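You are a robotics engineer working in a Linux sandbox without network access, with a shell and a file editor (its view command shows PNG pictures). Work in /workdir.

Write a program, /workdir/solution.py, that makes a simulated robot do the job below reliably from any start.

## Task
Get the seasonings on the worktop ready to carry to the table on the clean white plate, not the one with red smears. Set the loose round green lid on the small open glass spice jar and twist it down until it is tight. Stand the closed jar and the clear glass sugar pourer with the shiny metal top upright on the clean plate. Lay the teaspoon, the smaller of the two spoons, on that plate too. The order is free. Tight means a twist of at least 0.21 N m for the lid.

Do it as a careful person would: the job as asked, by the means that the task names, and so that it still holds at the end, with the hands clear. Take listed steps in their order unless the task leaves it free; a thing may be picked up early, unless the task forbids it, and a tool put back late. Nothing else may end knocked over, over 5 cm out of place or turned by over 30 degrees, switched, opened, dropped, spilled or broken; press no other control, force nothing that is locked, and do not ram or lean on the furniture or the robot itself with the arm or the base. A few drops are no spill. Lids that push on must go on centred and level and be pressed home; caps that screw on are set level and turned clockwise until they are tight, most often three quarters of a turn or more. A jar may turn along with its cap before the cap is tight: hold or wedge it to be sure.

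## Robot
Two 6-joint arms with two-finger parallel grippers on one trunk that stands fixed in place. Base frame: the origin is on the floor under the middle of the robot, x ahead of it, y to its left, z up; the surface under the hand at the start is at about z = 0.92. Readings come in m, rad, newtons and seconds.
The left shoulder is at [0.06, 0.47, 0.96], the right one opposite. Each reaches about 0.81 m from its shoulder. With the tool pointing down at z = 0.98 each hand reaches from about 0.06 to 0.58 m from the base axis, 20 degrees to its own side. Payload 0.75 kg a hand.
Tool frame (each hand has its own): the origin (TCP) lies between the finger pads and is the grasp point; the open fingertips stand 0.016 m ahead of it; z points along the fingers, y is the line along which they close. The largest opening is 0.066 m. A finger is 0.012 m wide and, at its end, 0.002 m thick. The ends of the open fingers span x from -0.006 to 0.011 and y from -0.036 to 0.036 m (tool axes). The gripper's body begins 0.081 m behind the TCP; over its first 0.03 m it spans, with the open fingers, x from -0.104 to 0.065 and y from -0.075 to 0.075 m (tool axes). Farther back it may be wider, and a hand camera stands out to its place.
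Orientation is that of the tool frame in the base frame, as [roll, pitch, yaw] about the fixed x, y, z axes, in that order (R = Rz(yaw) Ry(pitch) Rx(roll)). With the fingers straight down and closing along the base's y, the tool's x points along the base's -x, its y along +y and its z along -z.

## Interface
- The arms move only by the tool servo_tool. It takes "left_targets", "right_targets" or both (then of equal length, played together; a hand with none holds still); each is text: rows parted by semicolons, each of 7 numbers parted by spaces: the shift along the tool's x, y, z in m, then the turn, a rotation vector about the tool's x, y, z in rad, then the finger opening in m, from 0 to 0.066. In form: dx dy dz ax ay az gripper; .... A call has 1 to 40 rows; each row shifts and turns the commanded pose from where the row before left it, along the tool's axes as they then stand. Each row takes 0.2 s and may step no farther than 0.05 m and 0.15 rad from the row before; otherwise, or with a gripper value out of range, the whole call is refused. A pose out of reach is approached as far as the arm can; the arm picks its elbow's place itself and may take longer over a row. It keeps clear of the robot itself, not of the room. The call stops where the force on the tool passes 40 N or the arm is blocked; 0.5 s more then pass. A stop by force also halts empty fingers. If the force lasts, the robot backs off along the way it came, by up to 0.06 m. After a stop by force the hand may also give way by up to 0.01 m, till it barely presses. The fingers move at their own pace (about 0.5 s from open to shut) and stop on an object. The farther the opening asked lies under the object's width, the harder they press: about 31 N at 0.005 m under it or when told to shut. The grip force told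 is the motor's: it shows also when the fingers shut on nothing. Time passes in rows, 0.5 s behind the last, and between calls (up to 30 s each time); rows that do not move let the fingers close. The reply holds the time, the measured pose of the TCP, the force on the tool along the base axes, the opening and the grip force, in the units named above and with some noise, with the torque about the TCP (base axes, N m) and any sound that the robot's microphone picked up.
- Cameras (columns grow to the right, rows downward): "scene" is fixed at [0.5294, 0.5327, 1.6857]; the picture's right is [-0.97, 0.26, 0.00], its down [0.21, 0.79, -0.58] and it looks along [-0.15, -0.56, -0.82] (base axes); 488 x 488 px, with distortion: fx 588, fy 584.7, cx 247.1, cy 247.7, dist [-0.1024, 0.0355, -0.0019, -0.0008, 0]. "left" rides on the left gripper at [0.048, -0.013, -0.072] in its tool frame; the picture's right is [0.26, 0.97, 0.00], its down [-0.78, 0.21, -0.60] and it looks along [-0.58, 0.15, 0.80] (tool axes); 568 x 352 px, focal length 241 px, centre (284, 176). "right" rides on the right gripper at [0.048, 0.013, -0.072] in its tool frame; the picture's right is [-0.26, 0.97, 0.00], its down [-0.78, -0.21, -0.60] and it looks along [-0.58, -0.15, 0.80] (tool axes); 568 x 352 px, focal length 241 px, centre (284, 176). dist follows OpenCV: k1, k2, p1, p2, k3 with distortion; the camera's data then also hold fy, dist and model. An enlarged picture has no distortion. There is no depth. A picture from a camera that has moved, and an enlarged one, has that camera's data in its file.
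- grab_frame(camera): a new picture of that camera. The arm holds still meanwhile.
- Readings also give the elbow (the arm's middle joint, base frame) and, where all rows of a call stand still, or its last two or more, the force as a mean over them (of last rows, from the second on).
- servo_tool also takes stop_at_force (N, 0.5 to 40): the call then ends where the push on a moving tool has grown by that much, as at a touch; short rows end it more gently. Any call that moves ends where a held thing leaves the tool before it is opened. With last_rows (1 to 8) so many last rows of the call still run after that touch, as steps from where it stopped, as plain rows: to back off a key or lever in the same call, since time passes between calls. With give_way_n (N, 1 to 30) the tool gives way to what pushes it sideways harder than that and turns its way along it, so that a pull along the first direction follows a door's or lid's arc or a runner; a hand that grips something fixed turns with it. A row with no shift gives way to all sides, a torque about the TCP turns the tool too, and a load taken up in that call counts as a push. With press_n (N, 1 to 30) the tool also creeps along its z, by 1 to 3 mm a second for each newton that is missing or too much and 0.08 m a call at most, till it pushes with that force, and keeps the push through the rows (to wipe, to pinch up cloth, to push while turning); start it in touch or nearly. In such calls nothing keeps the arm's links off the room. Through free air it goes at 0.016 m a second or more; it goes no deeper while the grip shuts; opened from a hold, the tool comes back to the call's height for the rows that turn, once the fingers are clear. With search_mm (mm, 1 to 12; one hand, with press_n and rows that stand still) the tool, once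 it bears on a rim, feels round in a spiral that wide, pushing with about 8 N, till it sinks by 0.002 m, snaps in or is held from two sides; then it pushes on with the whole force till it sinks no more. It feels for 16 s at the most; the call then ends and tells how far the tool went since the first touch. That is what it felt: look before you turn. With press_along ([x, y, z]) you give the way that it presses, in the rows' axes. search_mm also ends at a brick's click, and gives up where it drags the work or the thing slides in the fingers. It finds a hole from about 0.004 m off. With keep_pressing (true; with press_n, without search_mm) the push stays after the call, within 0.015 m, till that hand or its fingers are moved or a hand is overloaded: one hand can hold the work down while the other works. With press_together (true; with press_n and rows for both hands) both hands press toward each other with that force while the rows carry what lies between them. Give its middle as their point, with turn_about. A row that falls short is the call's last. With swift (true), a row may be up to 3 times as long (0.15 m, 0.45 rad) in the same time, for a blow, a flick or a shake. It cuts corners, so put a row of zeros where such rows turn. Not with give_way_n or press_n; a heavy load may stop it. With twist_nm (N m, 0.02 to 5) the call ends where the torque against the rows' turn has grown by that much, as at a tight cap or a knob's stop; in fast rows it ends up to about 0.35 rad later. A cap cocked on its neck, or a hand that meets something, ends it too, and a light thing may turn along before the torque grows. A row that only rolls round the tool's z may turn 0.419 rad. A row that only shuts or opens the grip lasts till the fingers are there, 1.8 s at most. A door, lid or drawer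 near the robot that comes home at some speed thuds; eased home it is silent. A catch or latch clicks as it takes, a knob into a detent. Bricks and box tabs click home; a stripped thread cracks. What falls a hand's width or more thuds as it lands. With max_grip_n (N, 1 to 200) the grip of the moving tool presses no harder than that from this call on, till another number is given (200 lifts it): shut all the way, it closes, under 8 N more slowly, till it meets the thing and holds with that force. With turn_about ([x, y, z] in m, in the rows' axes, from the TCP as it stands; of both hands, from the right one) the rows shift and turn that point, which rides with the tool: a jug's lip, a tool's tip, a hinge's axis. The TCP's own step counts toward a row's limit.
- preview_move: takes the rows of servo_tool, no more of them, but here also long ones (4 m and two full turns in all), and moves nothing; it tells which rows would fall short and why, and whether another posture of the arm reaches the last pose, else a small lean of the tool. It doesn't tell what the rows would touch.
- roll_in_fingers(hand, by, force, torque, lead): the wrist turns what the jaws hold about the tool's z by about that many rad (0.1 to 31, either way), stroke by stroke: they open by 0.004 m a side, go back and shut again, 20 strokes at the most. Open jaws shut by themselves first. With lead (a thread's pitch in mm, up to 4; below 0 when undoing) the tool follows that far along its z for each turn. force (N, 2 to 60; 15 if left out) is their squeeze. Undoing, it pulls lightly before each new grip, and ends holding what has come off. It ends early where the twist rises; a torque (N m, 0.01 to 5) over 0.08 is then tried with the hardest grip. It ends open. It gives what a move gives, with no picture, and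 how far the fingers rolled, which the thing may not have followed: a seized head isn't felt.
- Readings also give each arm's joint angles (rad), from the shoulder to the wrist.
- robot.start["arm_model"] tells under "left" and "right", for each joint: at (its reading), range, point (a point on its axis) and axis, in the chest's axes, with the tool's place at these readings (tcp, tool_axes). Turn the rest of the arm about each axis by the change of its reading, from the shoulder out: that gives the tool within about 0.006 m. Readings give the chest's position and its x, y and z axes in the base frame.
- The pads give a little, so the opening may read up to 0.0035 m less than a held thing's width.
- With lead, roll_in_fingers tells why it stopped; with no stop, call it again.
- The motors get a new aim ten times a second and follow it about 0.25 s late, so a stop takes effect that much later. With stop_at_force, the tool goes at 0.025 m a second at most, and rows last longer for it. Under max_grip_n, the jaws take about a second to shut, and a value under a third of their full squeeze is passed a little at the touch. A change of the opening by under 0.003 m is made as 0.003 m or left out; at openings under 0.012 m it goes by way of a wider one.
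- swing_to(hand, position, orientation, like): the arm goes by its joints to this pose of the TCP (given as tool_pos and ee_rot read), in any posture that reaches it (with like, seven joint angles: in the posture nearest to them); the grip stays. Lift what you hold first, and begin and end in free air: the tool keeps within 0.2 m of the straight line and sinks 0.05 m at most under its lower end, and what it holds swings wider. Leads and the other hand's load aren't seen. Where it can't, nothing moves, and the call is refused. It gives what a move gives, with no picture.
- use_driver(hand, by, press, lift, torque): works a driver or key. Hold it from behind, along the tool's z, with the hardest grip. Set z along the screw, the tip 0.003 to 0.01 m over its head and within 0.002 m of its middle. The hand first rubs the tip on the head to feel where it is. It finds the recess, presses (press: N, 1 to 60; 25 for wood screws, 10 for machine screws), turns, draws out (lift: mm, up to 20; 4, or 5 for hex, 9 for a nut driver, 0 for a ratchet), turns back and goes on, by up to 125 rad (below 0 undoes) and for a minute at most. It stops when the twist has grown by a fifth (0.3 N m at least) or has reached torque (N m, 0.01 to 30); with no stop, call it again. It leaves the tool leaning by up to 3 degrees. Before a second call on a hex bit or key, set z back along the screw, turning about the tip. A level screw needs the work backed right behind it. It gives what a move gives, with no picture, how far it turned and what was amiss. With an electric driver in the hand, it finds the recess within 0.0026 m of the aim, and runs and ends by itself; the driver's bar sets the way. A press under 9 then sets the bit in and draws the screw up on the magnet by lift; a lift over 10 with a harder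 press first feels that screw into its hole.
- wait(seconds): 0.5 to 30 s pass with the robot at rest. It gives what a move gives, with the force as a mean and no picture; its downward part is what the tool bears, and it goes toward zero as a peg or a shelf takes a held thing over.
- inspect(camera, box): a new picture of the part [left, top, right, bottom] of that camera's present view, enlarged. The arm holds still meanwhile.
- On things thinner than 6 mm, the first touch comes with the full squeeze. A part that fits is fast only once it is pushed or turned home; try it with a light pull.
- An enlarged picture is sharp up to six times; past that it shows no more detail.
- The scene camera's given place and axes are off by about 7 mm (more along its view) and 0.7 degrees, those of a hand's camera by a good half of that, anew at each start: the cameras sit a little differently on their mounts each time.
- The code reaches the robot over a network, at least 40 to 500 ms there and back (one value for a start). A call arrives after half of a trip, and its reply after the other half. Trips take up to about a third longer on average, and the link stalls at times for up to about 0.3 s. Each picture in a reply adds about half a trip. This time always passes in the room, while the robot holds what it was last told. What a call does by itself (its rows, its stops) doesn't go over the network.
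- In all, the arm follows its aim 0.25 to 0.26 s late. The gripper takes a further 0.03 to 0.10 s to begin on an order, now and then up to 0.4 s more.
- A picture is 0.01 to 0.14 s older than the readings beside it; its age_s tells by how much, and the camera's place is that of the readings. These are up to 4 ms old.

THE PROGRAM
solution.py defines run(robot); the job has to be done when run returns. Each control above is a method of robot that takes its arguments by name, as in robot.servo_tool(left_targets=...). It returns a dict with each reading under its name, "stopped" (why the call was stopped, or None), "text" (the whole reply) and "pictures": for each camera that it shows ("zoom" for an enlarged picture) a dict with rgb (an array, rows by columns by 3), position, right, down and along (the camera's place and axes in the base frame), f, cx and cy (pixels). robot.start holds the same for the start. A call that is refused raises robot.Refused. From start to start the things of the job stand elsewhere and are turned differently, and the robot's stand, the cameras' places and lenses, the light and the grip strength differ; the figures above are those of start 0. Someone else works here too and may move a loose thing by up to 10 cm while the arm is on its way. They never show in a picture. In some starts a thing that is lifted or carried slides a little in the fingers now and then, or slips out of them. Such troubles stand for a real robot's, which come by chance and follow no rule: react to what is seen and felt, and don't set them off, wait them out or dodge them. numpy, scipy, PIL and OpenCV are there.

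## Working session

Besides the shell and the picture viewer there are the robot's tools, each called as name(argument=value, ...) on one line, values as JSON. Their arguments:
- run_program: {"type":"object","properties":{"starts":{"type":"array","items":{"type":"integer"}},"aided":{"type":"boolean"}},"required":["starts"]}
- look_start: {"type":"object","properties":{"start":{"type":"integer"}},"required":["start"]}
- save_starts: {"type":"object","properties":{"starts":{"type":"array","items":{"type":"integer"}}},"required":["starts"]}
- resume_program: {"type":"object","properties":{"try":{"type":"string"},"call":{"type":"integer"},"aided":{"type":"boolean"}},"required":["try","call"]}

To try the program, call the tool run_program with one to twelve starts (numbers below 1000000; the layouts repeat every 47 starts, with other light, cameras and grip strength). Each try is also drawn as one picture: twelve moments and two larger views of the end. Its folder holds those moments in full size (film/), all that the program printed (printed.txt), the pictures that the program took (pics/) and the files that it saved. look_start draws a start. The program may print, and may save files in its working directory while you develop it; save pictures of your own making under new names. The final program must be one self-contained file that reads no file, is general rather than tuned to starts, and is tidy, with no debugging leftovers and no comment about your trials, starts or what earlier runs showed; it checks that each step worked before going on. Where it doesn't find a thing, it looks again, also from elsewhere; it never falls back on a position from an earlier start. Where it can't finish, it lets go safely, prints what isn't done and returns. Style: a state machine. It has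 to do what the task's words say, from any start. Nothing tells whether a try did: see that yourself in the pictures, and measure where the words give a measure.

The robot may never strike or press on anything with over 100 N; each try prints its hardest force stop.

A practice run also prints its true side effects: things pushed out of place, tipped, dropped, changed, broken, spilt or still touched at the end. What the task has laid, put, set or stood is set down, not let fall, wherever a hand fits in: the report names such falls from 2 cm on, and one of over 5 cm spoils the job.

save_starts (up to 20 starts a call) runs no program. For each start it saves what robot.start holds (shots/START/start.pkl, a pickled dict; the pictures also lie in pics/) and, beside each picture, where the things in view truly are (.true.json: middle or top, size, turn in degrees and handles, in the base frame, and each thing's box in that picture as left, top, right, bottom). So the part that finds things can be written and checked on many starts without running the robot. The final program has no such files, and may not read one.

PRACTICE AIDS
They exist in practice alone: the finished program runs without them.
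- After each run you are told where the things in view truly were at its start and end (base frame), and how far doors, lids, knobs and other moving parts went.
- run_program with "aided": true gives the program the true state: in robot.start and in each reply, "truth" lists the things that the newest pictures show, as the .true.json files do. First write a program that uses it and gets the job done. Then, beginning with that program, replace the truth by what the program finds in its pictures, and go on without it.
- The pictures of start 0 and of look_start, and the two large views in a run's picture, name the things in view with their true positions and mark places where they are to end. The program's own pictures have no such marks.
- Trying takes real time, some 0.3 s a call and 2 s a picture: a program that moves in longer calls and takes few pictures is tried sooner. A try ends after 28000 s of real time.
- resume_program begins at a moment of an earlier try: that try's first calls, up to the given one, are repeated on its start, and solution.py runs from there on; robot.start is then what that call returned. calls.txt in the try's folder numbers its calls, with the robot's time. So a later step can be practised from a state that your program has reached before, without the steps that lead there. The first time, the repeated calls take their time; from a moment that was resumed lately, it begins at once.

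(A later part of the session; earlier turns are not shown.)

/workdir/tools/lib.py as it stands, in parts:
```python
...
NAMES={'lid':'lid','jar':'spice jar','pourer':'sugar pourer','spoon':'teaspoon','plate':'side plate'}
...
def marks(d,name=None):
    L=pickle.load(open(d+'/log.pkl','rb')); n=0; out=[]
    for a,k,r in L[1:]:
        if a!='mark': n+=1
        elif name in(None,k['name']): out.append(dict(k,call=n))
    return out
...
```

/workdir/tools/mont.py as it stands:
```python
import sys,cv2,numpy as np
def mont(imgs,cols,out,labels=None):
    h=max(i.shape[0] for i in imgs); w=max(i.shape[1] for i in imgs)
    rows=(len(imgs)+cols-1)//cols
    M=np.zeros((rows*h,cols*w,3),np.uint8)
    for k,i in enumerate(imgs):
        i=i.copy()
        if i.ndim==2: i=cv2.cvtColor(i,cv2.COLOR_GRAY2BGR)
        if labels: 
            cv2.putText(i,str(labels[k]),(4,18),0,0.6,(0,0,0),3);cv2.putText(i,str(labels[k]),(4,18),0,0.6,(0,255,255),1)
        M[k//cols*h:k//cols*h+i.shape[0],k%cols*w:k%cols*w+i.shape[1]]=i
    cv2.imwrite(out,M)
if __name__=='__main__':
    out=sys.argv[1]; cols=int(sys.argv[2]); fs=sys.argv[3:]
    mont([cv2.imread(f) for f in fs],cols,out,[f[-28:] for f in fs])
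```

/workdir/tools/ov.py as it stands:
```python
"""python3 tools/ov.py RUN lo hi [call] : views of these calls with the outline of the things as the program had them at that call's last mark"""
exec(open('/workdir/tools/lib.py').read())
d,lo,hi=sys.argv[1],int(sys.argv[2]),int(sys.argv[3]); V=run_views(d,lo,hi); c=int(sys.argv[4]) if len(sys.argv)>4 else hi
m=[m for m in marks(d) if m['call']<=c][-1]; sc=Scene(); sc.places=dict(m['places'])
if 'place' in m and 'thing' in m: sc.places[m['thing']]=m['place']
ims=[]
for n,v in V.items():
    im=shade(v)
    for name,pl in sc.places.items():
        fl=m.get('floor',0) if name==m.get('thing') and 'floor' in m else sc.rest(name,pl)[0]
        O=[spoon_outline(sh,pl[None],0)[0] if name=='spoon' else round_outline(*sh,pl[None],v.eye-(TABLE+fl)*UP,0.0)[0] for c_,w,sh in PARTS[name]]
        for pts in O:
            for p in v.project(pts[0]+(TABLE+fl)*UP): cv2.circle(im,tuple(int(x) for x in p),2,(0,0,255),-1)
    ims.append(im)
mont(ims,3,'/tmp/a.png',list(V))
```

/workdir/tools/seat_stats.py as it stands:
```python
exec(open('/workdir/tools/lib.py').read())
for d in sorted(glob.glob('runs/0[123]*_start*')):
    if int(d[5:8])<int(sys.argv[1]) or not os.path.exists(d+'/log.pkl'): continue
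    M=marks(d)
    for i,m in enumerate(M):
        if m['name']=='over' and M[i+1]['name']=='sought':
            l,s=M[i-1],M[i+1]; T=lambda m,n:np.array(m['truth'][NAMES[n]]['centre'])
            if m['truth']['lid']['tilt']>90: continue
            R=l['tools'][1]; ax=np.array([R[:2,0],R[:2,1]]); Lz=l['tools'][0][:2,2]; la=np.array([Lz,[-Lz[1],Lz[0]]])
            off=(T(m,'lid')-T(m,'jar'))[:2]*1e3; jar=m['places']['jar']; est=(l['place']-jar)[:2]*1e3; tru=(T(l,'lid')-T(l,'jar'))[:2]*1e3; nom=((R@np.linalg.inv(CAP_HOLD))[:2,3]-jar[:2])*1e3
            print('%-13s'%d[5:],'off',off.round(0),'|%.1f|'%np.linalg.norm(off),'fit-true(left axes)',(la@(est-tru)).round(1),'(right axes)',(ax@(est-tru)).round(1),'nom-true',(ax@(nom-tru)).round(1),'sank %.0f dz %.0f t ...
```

run_program(starts=[0,2,5,13,21,30], aided=true)

```text
start 0: the program ran to its end; ended at 736 s after 425 calls; force stops 0; side effects: none; picture: runs/031_start0/film.png
truly, at the start (base frame, m): teaspoon middle [0.31, 0.016, 0.927], turned -63.0 degrees; side plate middle [0.361, 0.231, 0.93], turned -5.0 degrees; spice jar middle [0.455, -0.022, 0.97], turned 91.0 degrees; sugar pourer middle [0.57, 0.005, 0.987], turned 37.0 degrees; lid middle [0.43, -0.25, 0.929], turned -90.0 degrees; coffee tin lid middle [0.605, -0.145, 0.988], turned -90.0 degrees; dishwasher tablet middle [0.547, -0.242, 0.931], turned -86.0 degrees; ground coffee tin middle [0.605, -0.145, 0.955], turned -90.0 degrees; tumbler middle [0.555, 0.295, 0.966], turned -90.0 degrees; dishwasher tablet middle [0.546, -0.283, 0.931], turned -96.0 degrees; mug middle [0.598, 0.175, 0.967], turned 155.0 degrees; tablet dish middle [0.565, -0.28, 0.934], turned -90.0 degrees; dishwasher tablet middle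 [0.585, -0.26, 0.931], turned -82.0 degrees; dishwasher tablet middle [0.582, -0.312, 0.931], turned -102.0 degrees
truly, at the end (base frame, m): teaspoon middle [0.322, 0.222, 0.937], turned 102.0 degrees; side plate middle [0.362, 0.231, 0.93], turned -4.0 degrees; spice jar middle [0.375, 0.264, 0.976], turned 120.0 degrees; sugar pourer middle [0.372, 0.201, 0.994], turned 39.0 degrees; lid middle [0.375, 0.264, 1.021], turned -9.0 degrees; spoon middle [0.35, 0.55, 0.929], turned -90.0 degrees
truly, parts that move: kitchen scale tare button slides from 0 (shut) to 2 (open) mm: -0 at the start, -0 to -0 on the way, -0 at the end; kettle lid turns from 0 (shut) to 82 (open) degrees: -0 at the start, -0 to -0 on the way, -0 at the end; kettle switch turns from 0 (shut) to 14 (open) degrees: 0 at the start, 0 to 0 on the way, 0 at the end; top drawer slides from 0 (shut) to 585 (open) mm: 0 at the start, 0 to 0 on the way, 0 at the end; left hot plate heat dial turns from 210 (shut) to 0 (open) degrees: 210 at the start, 210 to 210 on the way, 210 at the end; second drawer slides from 0 (shut) to 585 (open) mm: 0 at the start, 0 to 0 on the way, 0 at the end; right hot plate heat dial turns from 210 (shut) to 0 (open) degrees: 210 at the start, 210 to 210 on the way, 210 at the end
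In lay_spoon: drop spoon z36 d109 -> tilt 8 z18 off8.
In stand_pourer: drop pourer z42 d46 -> tilt 5 z76 off6.
The pourer can't be found, or it doesn't stand upright.
Not done: the sugar pourer on the plate.

start 2: the program ran to its end; ended at 570 s after 382 calls; force stops 0; side effects: sugar pourer tipped; picture: runs/031_start2/film.png
truly, at the start (base frame, m): teaspoon middle [0.348, -0.104, 0.927], turned -61.0 degrees; side plate middle [0.394, 0.251, 0.93], turned -174.0 degrees; spice jar middle [0.473, -0.087, 0.97], turned -174.0 degrees; sugar pourer middle [0.422, 0.07, 0.987], turned -93.0 degrees; lid middle [0.43, -0.15, 0.929], turned -90.0 degrees; dishwasher tablet middle [0.547, -0.142, 0.931], turned -86.0 degrees; dishwasher tablet middle [0.546, -0.183, 0.931], turned -96.0 degrees; mug middle [0.598, 0.275, 0.967], turned 155.0 degrees; coffee tin lid middle [0.605, -0.045, 0.988], turned -90.0 degrees; tablet dish middle [0.565, -0.18, 0.934], turned -90.0 degrees; tumbler middle [0.555, 0.395, 0.966], turned -90.0 degrees; dishwasher tablet middle [0.585, -0.16, 0.931], turned -82.0 degrees; ground coffee tin middle [0.605, -0.045, 0.955], turned -90.0 degrees; dishwasher tablet middle [0.582, -0.212, 0.931], turned -102.0 degrees; kitchen scale tare button middle [0.699, 0.18, 0.939], slid to -0.0 (shut 0.0, open 0.002); left hot plate heat dial middle [0.643, -0.29, 0.963], turned to 210.0 degrees (shut 210.0, open 0.0)
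truly, at the end (base frame, m): teaspoon middle [0.356, 0.264, 0.936], turned 90.0 degrees; side plate middle [0.396, 0.271, 0.93], turned 178.0 degrees; spice jar middle [0.409, 0.307, 0.976], turned -102.0 degrees; sugar pourer middle [0.366, 0.276, 0.972], turned -125.0 degrees; lid middle [0.409, 0.307, 1.021], turned 25.0 degrees
truly, parts that move: kitchen scale tare button slides from 0 (shut) to 2 (open) mm: -0 at the start, -0 to -0 on the way, -0 at the end; left hot plate heat dial turns from 210 (shut) to 0 (open) degrees: 210 at the start, 210 to 210 on the way, 210 at the end; kettle switch turns from 0 (shut) to 14 (open) degrees: 0 at the start, 0 to 0 on the way, 0 at the end; top drawer slides from 0 (shut) to 585 (open) mm: 0 at the start, 0 to 0 on the way, 0 at the end; kettle lid turns from 0 (shut) to 82 (open) degrees: -0 at the start, -0 to -0 on the way, -0 at the end; right hot plate heat dial turns from 210 (shut) to 0 (open) degrees: 210 at the start, 210 to 210 on the way, 210 at the end; store cupboard drawer slides from 0 (shut) to 585 (open) mm: 0 at the start, 0 to 0 on the way, 0 at the end; second drawer slides from 0 (shut) to 585 (open) mm: 0 at the start, 0 to 0 on the way, 0 at the end
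In lay_spoon: drop spoon z36 d102 -> tilt 8 z19 off10.
In lay_spoon: the spoon isn't in the fingers as it should be.
In stand_pourer: drop pourer z36 d72 -> tilt 78 z52 off88.
The pourer can't be found, or it doesn't stand upright.
Not done: the sugar pourer on the plate.

start 5: the program ran to its end; ended at 569 s after 418 calls; force stops 0; side effects: none; picture: runs/031_start5/film.png
truly, at the start (base frame, m): teaspoon middle [0.35, -0.125, 0.927], turned -97.0 degrees; side plate middle [0.383, 0.101, 0.93], turned -178.0 degrees; spice jar middle [0.415, -0.094, 0.97], turned -87.0 degrees; sugar pourer middle [0.567, -0.031, 0.987], turned -106.0 degrees; lid middle [0.43, -0.3, 0.929], turned -90.0 degrees; tumbler middle [0.555, 0.245, 0.966], turned -90.0 degrees; mug middle [0.598, 0.125, 0.967], turned 155.0 degrees; coffee tin lid middle [0.605, -0.195, 0.988], turned -90.0 degrees; dishwasher tablet middle [0.547, -0.292, 0.931], turned -86.0 degrees; ground coffee tin middle [0.605, -0.195, 0.955], turned -90.0 degrees; dishwasher tablet middle [0.546, -0.333, 0.931], turned -96.0 degrees; tablet dish middle [0.565, -0.33, 0.934], turned -90.0 degrees; dishwasher tablet middle [0.585, -0.31, 0.931], turned -82.0 degrees
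truly, at the end (base frame, m): teaspoon middle [0.342, 0.091, 0.938], turned 104.0 degrees; side plate middle [0.388, 0.106, 0.93], turned -172.0 degrees; spice jar middle [0.389, 0.141, 0.976], turned -65.0 degrees; sugar pourer middle [0.396, 0.069, 0.994], turned -94.0 degrees; lid middle [0.389, 0.141, 1.021], turned -15.0 degrees; spoon middle [0.35, 0.5, 0.929], turned -90.0 degrees
truly, parts that move: kitchen scale tare button slides from 0 (shut) to 2 (open) mm: -0 at the start, -0 to -0 on the way, -0 at the end; kettle lid turns from 0 (shut) to 82 (open) degrees: -0 at the start, -0 to -0 on the way, -0 at the end; kettle switch turns from 0 (shut) to 14 (open) degrees: 0 at the start, 0 to 0 on the way, 0 at the end; top drawer slides from 0 (shut) to 585 (open) mm: 0 at the start, 0 to 0 on the way, 0 at the end; left hot plate heat dial turns from 210 (shut) to 0 (open) degrees: 210 at the start, 210 to 210 on the way, 210 at the end; second drawer slides from 0 (shut) to 585 (open) mm: 0 at the start, 0 to 0 on the way, 0 at the end; store cupboard drawer slides from 0 (shut) to 585 (open) mm: 0 at the start, 0 to 0 on the way, 0 at the end
In lay_spoon: drop spoon z36 d90 -> tilt 17 z20 off3.
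In seat_lid: the lid has tipped in the fingers.
In stand_pourer: drop pourer z33 d56 -> tilt 6 z77 off15.

start 13: the program ran to its end; ended at 608 s after 404 calls; force stops 0; side effects: none; picture: runs/031_start13/film.png
truly, at the start (base frame, m): teaspoon middle [0.315, -0.141, 0.927], turned -174.0 degrees; side plate middle [0.38, 0.176, 0.93], turned -172.0 degrees; spice jar middle [0.482, -0.275, 0.97], turned 105.0 degrees; sugar pourer middle [0.486, -0.134, 0.987], turned 2.0 degrees; spoon middle [0.35, 0.45, 0.929], turned -90.0 degrees; lid middle [0.43, -0.35, 0.929], turned -90.0 degrees; mug middle [0.565, 0.385, 0.967], turned -55.0 degrees; coffee tin lid middle [0.605, -0.245, 0.988], turned -90.0 degrees; dishwasher tablet middle [0.547, -0.342, 0.931], turned -86.0 degrees; worn scouring pad middle [0.572, 0.515, 0.926]; ground coffee tin middle [0.605, -0.245, 0.955], turned -90.0 degrees; dishwasher tablet middle [0.546, -0.383, 0.931], turned -96.0 degrees; tablet dish middle [0.565, -0.38, 0.934], turned -90.0 degrees; dishwasher tablet middle [0.585, -0.36, 0.931], turned -82.0 degrees; dishwasher tablet middle [0.582, -0.412, 0.931], turned -102.0 degrees; espresso cup middle [0.605, 0.29, 0.948], turned -140.0 degrees
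truly, at the end (base frame, m): teaspoon middle [0.337, 0.167, 0.937], turned 102.0 degrees; side plate middle [0.38, 0.175, 0.93], turned -172.0 degrees; spice jar middle [0.381, 0.215, 0.976], turned 155.0 degrees; sugar pourer middle [0.396, 0.146, 0.994], turned 10.0 degrees; lid middle [0.381, 0.215, 1.021], turned 27.0 degrees; spoon middle [0.35, 0.45, 0.929], turned -90.0 degrees
truly, parts that move: kettle switch turns from 0 (shut) to 14 (open) degrees: 0 at the start, 0 to 0 on the way, 0 at the end; kitchen scale tare button slides from 0 (shut) to 2 (open) mm: -0 at the start, -0 to -0 on the way, -0 at the end; kettle lid turns from 0 (shut) to 82 (open) degrees: -0 at the start, -0 to -0 on the way, -0 at the end; top drawer slides from 0 (shut) to 585 (open) mm: 0 at the start, 0 to 0 on the way, 0 at the end; left hot plate heat dial turns from 210 (shut) to 0 (open) degrees: 210 at the start, 210 to 210 on the way, 210 at the end; second drawer slides from 0 (shut) to 585 (open) mm: 0 at the start, 0 to 0 on the way, 0 at the end; store cupboard drawer slides from 0 (shut) to 585 (open) mm: 0 at the start, 0 to 0 on the way, 0 at the end
In lay_spoon: the spoon isn't in the fingers as it should be.
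In lay_spoon: drop spoon z37 d71 -> tilt 8 z20 off4.
In stand_pourer: drop pourer z35 d77 -> tilt 16 z80 off19.

start 21: the program ran to its end; ended at 537 s after 335 calls; force stops 0; side effects: none; picture: runs/031_start21/film.png
truly, at the start (base frame, m): teaspoon middle [0.314, -0.07, 0.927], turned -24.0 degrees; side plate middle [0.322, 0.167, 0.93], turned -2.0 degrees; spice jar middle [0.451, -0.088, 0.97], turned 45.0 degrees; sugar pourer middle [0.593, -0.029, 0.987], turned -57.0 degrees; lid middle [0.43, -0.25, 0.929], turned -90.0 degrees; coffee tin lid middle [0.605, -0.145, 0.988], turned -90.0 degrees; dishwasher tablet middle [0.547, -0.242, 0.931], turned -86.0 degrees; dishwasher tablet middle [0.546, -0.283, 0.931], turned -96.0 degrees; ground coffee tin middle [0.605, -0.145, 0.955], turned -90.0 degrees; mug middle [0.598, 0.175, 0.967], turned 155.0 degrees; tumbler middle [0.555, 0.295, 0.966], turned -90.0 degrees; tablet dish middle [0.565, -0.28, 0.934], turned -90.0 degrees; dishwasher tablet middle [0.585, -0.26, 0.931], turned -82.0 degrees; dishwasher tablet middle [0.582, -0.312, 0.931], turned -102.0 degrees
truly, at the end (base frame, m): teaspoon middle [0.28, 0.169, 0.937], turned 80.0 degrees; side plate middle [0.322, 0.167, 0.93], turned -2.0 degrees; spice jar middle [0.341, 0.199, 0.976], turned 65.0 degrees; sugar pourer middle [0.322, 0.138, 0.994], turned -32.0 degrees; lid middle [0.341, 0.199, 1.021], turned -27.0 degrees; spoon middle [0.35, 0.55, 0.929], turned -90.0 degrees
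truly, parts that move: kitchen scale tare button slides from 0 (shut) to 2 (open) mm: -0 at the start, -0 to -0 on the way, -0 at the end; kettle lid turns from 0 (shut) to 82 (open) degrees: -0 at the start, -0 to -0 on the way, -0 at the end; kettle switch turns from 0 (shut) to 14 (open) degrees: 0 at the start, 0 to 0 on the way, 0 at the end; top drawer slides from 0 (shut) to 585 (open) mm: 0 at the start, 0 to 0 on the way, 0 at the end; left hot plate heat dial turns from 210 (shut) to 0 (open) degrees: 210 at the start, 210 to 210 on the way, 210 at the end
In lay_spoon: the left arm was stopped: stopped in row 8 (left hand): the held thing left the tool; the commanded pose is now the measured one.
In stand_pourer: the right arm was stopped: stopped in row 12 (right hand): the held thing left the tool; the commanded pose is now the measured one.

start 30: the program ran to its end; ended at 635 s after 364 calls; force stops 0; side effects: none; picture: runs/031_start30/film.png
truly, at the start (base frame, m): teaspoon middle [0.335, -0.159, 0.927], turned 125.0 degrees; side plate middle [0.338, 0.2, 0.93], turned -110.0 degrees; spice jar middle [0.525, -0.173, 0.97], turned -95.0 degrees; sugar pourer middle [0.464, -0.015, 0.987], turned 119.0 degrees; lid middle [0.43, -0.25, 0.929], turned -90.0 degrees; coffee tin lid middle [0.605, -0.145, 0.988], turned -90.0 degrees; dishwasher tablet middle [0.547, -0.242, 0.931], turned -86.0 degrees; mug middle [0.598, 0.175, 0.967], turned 155.0 degrees; tumbler middle [0.555, 0.295, 0.966], turned -90.0 degrees; dishwasher tablet middle [0.546, -0.283, 0.931], turned -96.0 degrees; ground coffee tin middle [0.605, -0.145, 0.955], turned -90.0 degrees; tablet dish middle [0.565, -0.28, 0.934], turned -90.0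 degrees; dishwasher tablet middle [0.585, -0.26, 0.931], turned -82.0 degrees; dishwasher tablet middle [0.582, -0.312, 0.931], turned -102.0 degrees
truly, at the end (base frame, m): teaspoon middle [0.3, 0.192, 0.936], turned 102.0 degrees; side plate middle [0.338, 0.2, 0.93], turned -109.0 degrees; spice jar middle [0.347, 0.238, 0.976], turned -14.0 degrees; sugar pourer middle [0.35, 0.168, 0.994], turned 122.0 degrees; lid middle [0.347, 0.238, 1.021], turned -47.0 degrees; spoon middle [0.35, 0.55, 0.929], turned -90.0 degrees
truly, parts that move: kitchen scale tare button slides from 0 (shut) to 2 (open) mm: -0 at the start, -0 to -0 on the way, -0 at the end; kettle lid turns from 0 (shut) to 82 (open) degrees: -0 at the start, -0 to -0 on the way, -0 at the end; kettle switch turns from 0 (shut) to 14 (open) degrees: 0 at the start, 0 to 0 on the way, 0 at the end; top drawer slides from 0 (shut) to 585 (open) mm: 0 at the start, 0 to 0 on the way, 0 at the end; left hot plate heat dial turns from 210 (shut) to 0 (open) degrees: 210 at the start, 210 to 210 on the way, 210 at the end; store cupboard drawer slides from 0 (shut) to 585 (open) mm: 0 at the start, 0 to 0 on the way, 0 at the end; second drawer slides from 0 (shut) to 585 (open) mm: 0 at the start, 0 to 0 on the way, 0 at the end
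In lay_spoon: drop spoon z37 d78 -> tilt 7 z20 off7.
In stand_pourer: drop pourer z41 d75 -> tilt 15 z79 off22.
```

```bash
cd /workdir; python3 tools/sum.py runs/031*; python3 tools/seat_stats.py 31; python3 tools/tr.py runs/031_start0 340 430 | cut -c1-180
```

```text
031_start0 spo:l1 RECOVER@62 spo:l0 jar:r1 f108 sank12 f87 T1.7:14 f86 T3.5:9 f87 T4.6:50 jar:l3 pou:l5 RECOVER@301 again pou@312 0.39/5 again pou@354 0.36/7 pou:l5 again pou@383 0.39/3 again pou@425 0.33/3 | tilts [31, 0, 0, 0] lid-jar 45
031_start13 spo:r2 RECOVER@58 spo:r3 spo:l1 RECOVER@122 spo:l0 jar:r1 f108 sank13 refused@227 f88 T1.7:12 f86 T3.4:10 f86 T4.7:46 jar:l2 pou:r2 RECOVER@350 again pou@361 0.66/13 pou:l2 | tilts [23, 0, 0, 0] lid-jar 45
031_start2 spo:l2 RECOVER@63 again spo@85 0.37/191 spo:l1 RECOVER@96 again lid@115 0.84/780 spo:l0 rolled jar:r2 f111 sank2 refused@203 refused@204 f91 T1.6:11 f90 T3.2:12 f89 T4.6:47 jar:l3 pou:l2 RECOVER@328 again pla@332 0.39/1 again pou@338 0.26/28 again pou@380 0.24/396 | tilts [13, 0, 78, 0] lid-jar 45
031_start21 spo:l2 RECOVER@58 spo:l2 jar:r1 f109 sank11 f87 T1.7:9 f86 T3.5:9 f87 T4.7:45 jar:l3 pou:r3 RECOVER@281 pou:r3 | tilts [28, 0, 0, 0] lid-jar 45
031_start30 spo:l5 RECOVER@62 again spo@84 0.59/9 spo:l0 MOVED spo@88(-3,12) spo:l0 jar:r3 f107 sank10 refused@180 f87 T1.7:8 f86 T3.5:12 f86 T4.7:46 jar:l3 pou:l3 RECOVER@313 again pou@323 0.59/13 pou:l3 | tilts [34, 0, 0, 0] lid-jar 45
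031_start5 spo:r4 RECOVER@62 spo:l0 down+6@107 jar:r1 f112 sank9 refused@170 RECOVER@172 f107 sank11 refused@235 f89 T1.7:15 f87 T3.4:14 f87 T4.8:50 jar:l2 down+5@341 pou:r3 RECOVER@364 pou:l2 | tilts [31, 0, 0, 0] lid-jar 45
031_start0    off [-1. -2.] |2.2| fit-true(left axes) [-1.  1.] (right axes) [-0.1  1.4] nom-true [-0.5  0.8] sank 12 dz -18 tilt 1 z98
031_start13   off [-1.  0.] |1.0| fit-true(left axes) [ 1.3 -0.9] (right axes) [-0.1 -1.6] nom-true [ 0.7 -1.1] sank 13 dz -19 tilt 0 z98
031_start2    off [ 0. -1.] |1.0| fit-true(left axes) [ 0.3 -1.1] (right axes) [ 0.7 -1. ] nom-true [-1.3 -1.4] sank 2 dz -15 tilt 2 z98
031_start21   off [ 1. -1.] |1.4| fit-true(left axes) [-0.3 -1.5] (right axes) [ 1.3 -0.7] nom-true [ 2.1 -1.2] sank 11 dz -16 tilt 0 z97
031_start30   off [ 0. -2.] |2.0| fit-true(left axes) [-1.2 -0.7] (right axes) [1.3 0.4] nom-true [1.8 0.4] sank 10 dz -18 tilt 5 z99
031_start5    off [ 1. -3.] |3.2| fit-true(left axes) [-1.8  1.5] (right axes) [0.  2.3] nom-true [-0.3  2.5] sank 9 dz -13 tilt 9 z100
031_start5    off [ 1. -2.] |2.2| fit-true(left axes) [-2.4  0.3] (right axes) [1.4 2. ] nom-true [2.7 2.1] sank 11 dz -17 tilt 2 z98
354 606s again pourer score=0.363 shift=[ 0.8 -8.3  0. ] err=[ 2.3 -5.2] z76 tilt 5
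357 606s again spoon score=0.635 shift=[0.4 1.5 6. ] err=[3.2 2.9] z17 tilt 31
357 606s state stand_pourer
357 606s plan pourer cost=5.0 None goal=None None
357 606s plan pourer cost=5.0 None goal=None None
357 606s plan pourer cost=5.075 left goal=[371. 204. -41.] p0.80
     rv: pou 0.35/2.8, pou 0.35/2.8
369 632s at grasp pourer miss=[-0.9 -1.  -0.5 -0.   0.1 -0.4] err=[ 2.3 -5.2]
370 633s shut pourer width=26.4 miss=[-0.3  0.1 -0.7  0.2  0.1 -0.1]
371 636s carried pourer width=26.4 miss=[ 0.9  1.5  4.3 -0.9 -0.6  0.2]
377 643s down pourer width=26.4 miss=[ 0.7  0.9  0.9 -0.9 -0.1  0.1]
379 647s placed pourer goal=[371. 204. -41.] z74 tilt 0
379 647s state look_again
383 651s again pourer score=0.39 shift=[ 0.7 -0.8  0. ] err=[-0.4  1.8] z74 tilt 0
425 734s again pourer score=0.327 shift=[ 0.7 -1.1  0. ] err=[-0.4  1.5] z74 tilt 0
```

```bash
cd /workdir; python3 tools/tr.py runs/031_start2 60 135 | cut -c1-180; python3 - <<'EOF'
exec(open('/workdir/tools/lib.py').read())
for m in marks('runs/031_start2','again'):
    if m['call'] in (85,115): print(m['call'],m['place'],m['truth'][NAMES[m['thing']]])
EOF
python3 tools/ov.py runs/031_start2 83 85; cp /tmp/a.png /tmp/b.png; python3 tools/ov.py runs/031_start0 381 383
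```

```text
63 140s trouble 
63 140s state recover
70 153s state look_again
73 153s again plate score=0.673 shift=[0.1 0.9 0. ] err=[-5.6 -0.2] z10 tilt 0
76 153s again jar score=0.591 shift=[1.  0.4 0. ] err=[-5.  -0.1] z50 tilt 0
79 153s again pourer score=0.821 shift=[-0.1  0.4  0. ] err=[-6.4  0. ] z67 tilt 0
82 153s again lid score=0.839 shift=[ 0.1 -0.5  0. ] err=[-5.3 -1.6] z9 tilt 0
85 153s again spoon score=0.367 shift=[ 173.5   95.7 4606. ] err=[162.5  90.5] z19 tilt 8
85 153s state lay_spoon
85 153s plan spoon cost=1.277 left goal=[342. 241. 101.] p0.00
     rv: spo 0.16/4.3, spo 0.17/5.3
95 171s at grasp spoon miss=[ 0.4  0.4  1.1 -0.1 -0.4  0.2] err=[161.5  89.5]
96 173s shut spoon width=0.0 miss=[-0.6 -1.5  0.4 -0.1 -0.2 -0.1]
96 173s trouble 
96 173s state recover
103 183s state look_again
106 183s again plate score=0.682 shift=[ 3.3 16.2  0. ] err=[-5.3  1. ] z10 tilt 0
109 183s again jar score=0.595 shift=[-0.1 -0.1  0. ] err=[-5.1 -0.2] z50 tilt 0
112 183s again pourer score=0.807 shift=[-0.4  0.6  0. ] err=[-6.8  0.6] z67 tilt 0
115 183s again lid score=0.842 shift=[-0.2  0.2  0. ] err=[-465.5 -631.4] z153 tilt 0
118 183s again spoon score=0.58 shift=[ -164.    -55.3 -3760. ] err=[-4.6  1.2] z19 tilt 7
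118 183s state lay_spoon
118 183s plan spoon cost=0.308 left goal=[346. 258. 101.] p0.00
129 201s at grasp spoon miss=[-0.   0.1 -0.2  0.2  0.  -0.1] err=[-3.6  3.2]
130 202s shut spoon width=4.6 miss=[-0.  -0.2  0.8 -0.   0.  -0. ]
131 207s carried spoon width=1.8 miss=[-2.4  0.7  1.5  0.1 -0.3 -0.6]
85 [0.48 0.28 4.61] {'name': 'teaspoon', 'centre': [0.321, 0.185, 0.939], 'size': [0.14, 0.029, 0.014], 'yaw': 60.0, 'tilt': 8, 'foot_top_z': [0.923, 0.955], 'handles': [[0.312, 0.168, 0.941]]}
115 [ 0.42 -0.15  0.  ] {'name': 'lid', 'centre': [0.89, 0.48, 1.073], 'size': [0.066, 0.065, 0.026], 'yaw': -90.0, 'tilt': 0, 'foot_top_z': [1.06, 1.086]}
```

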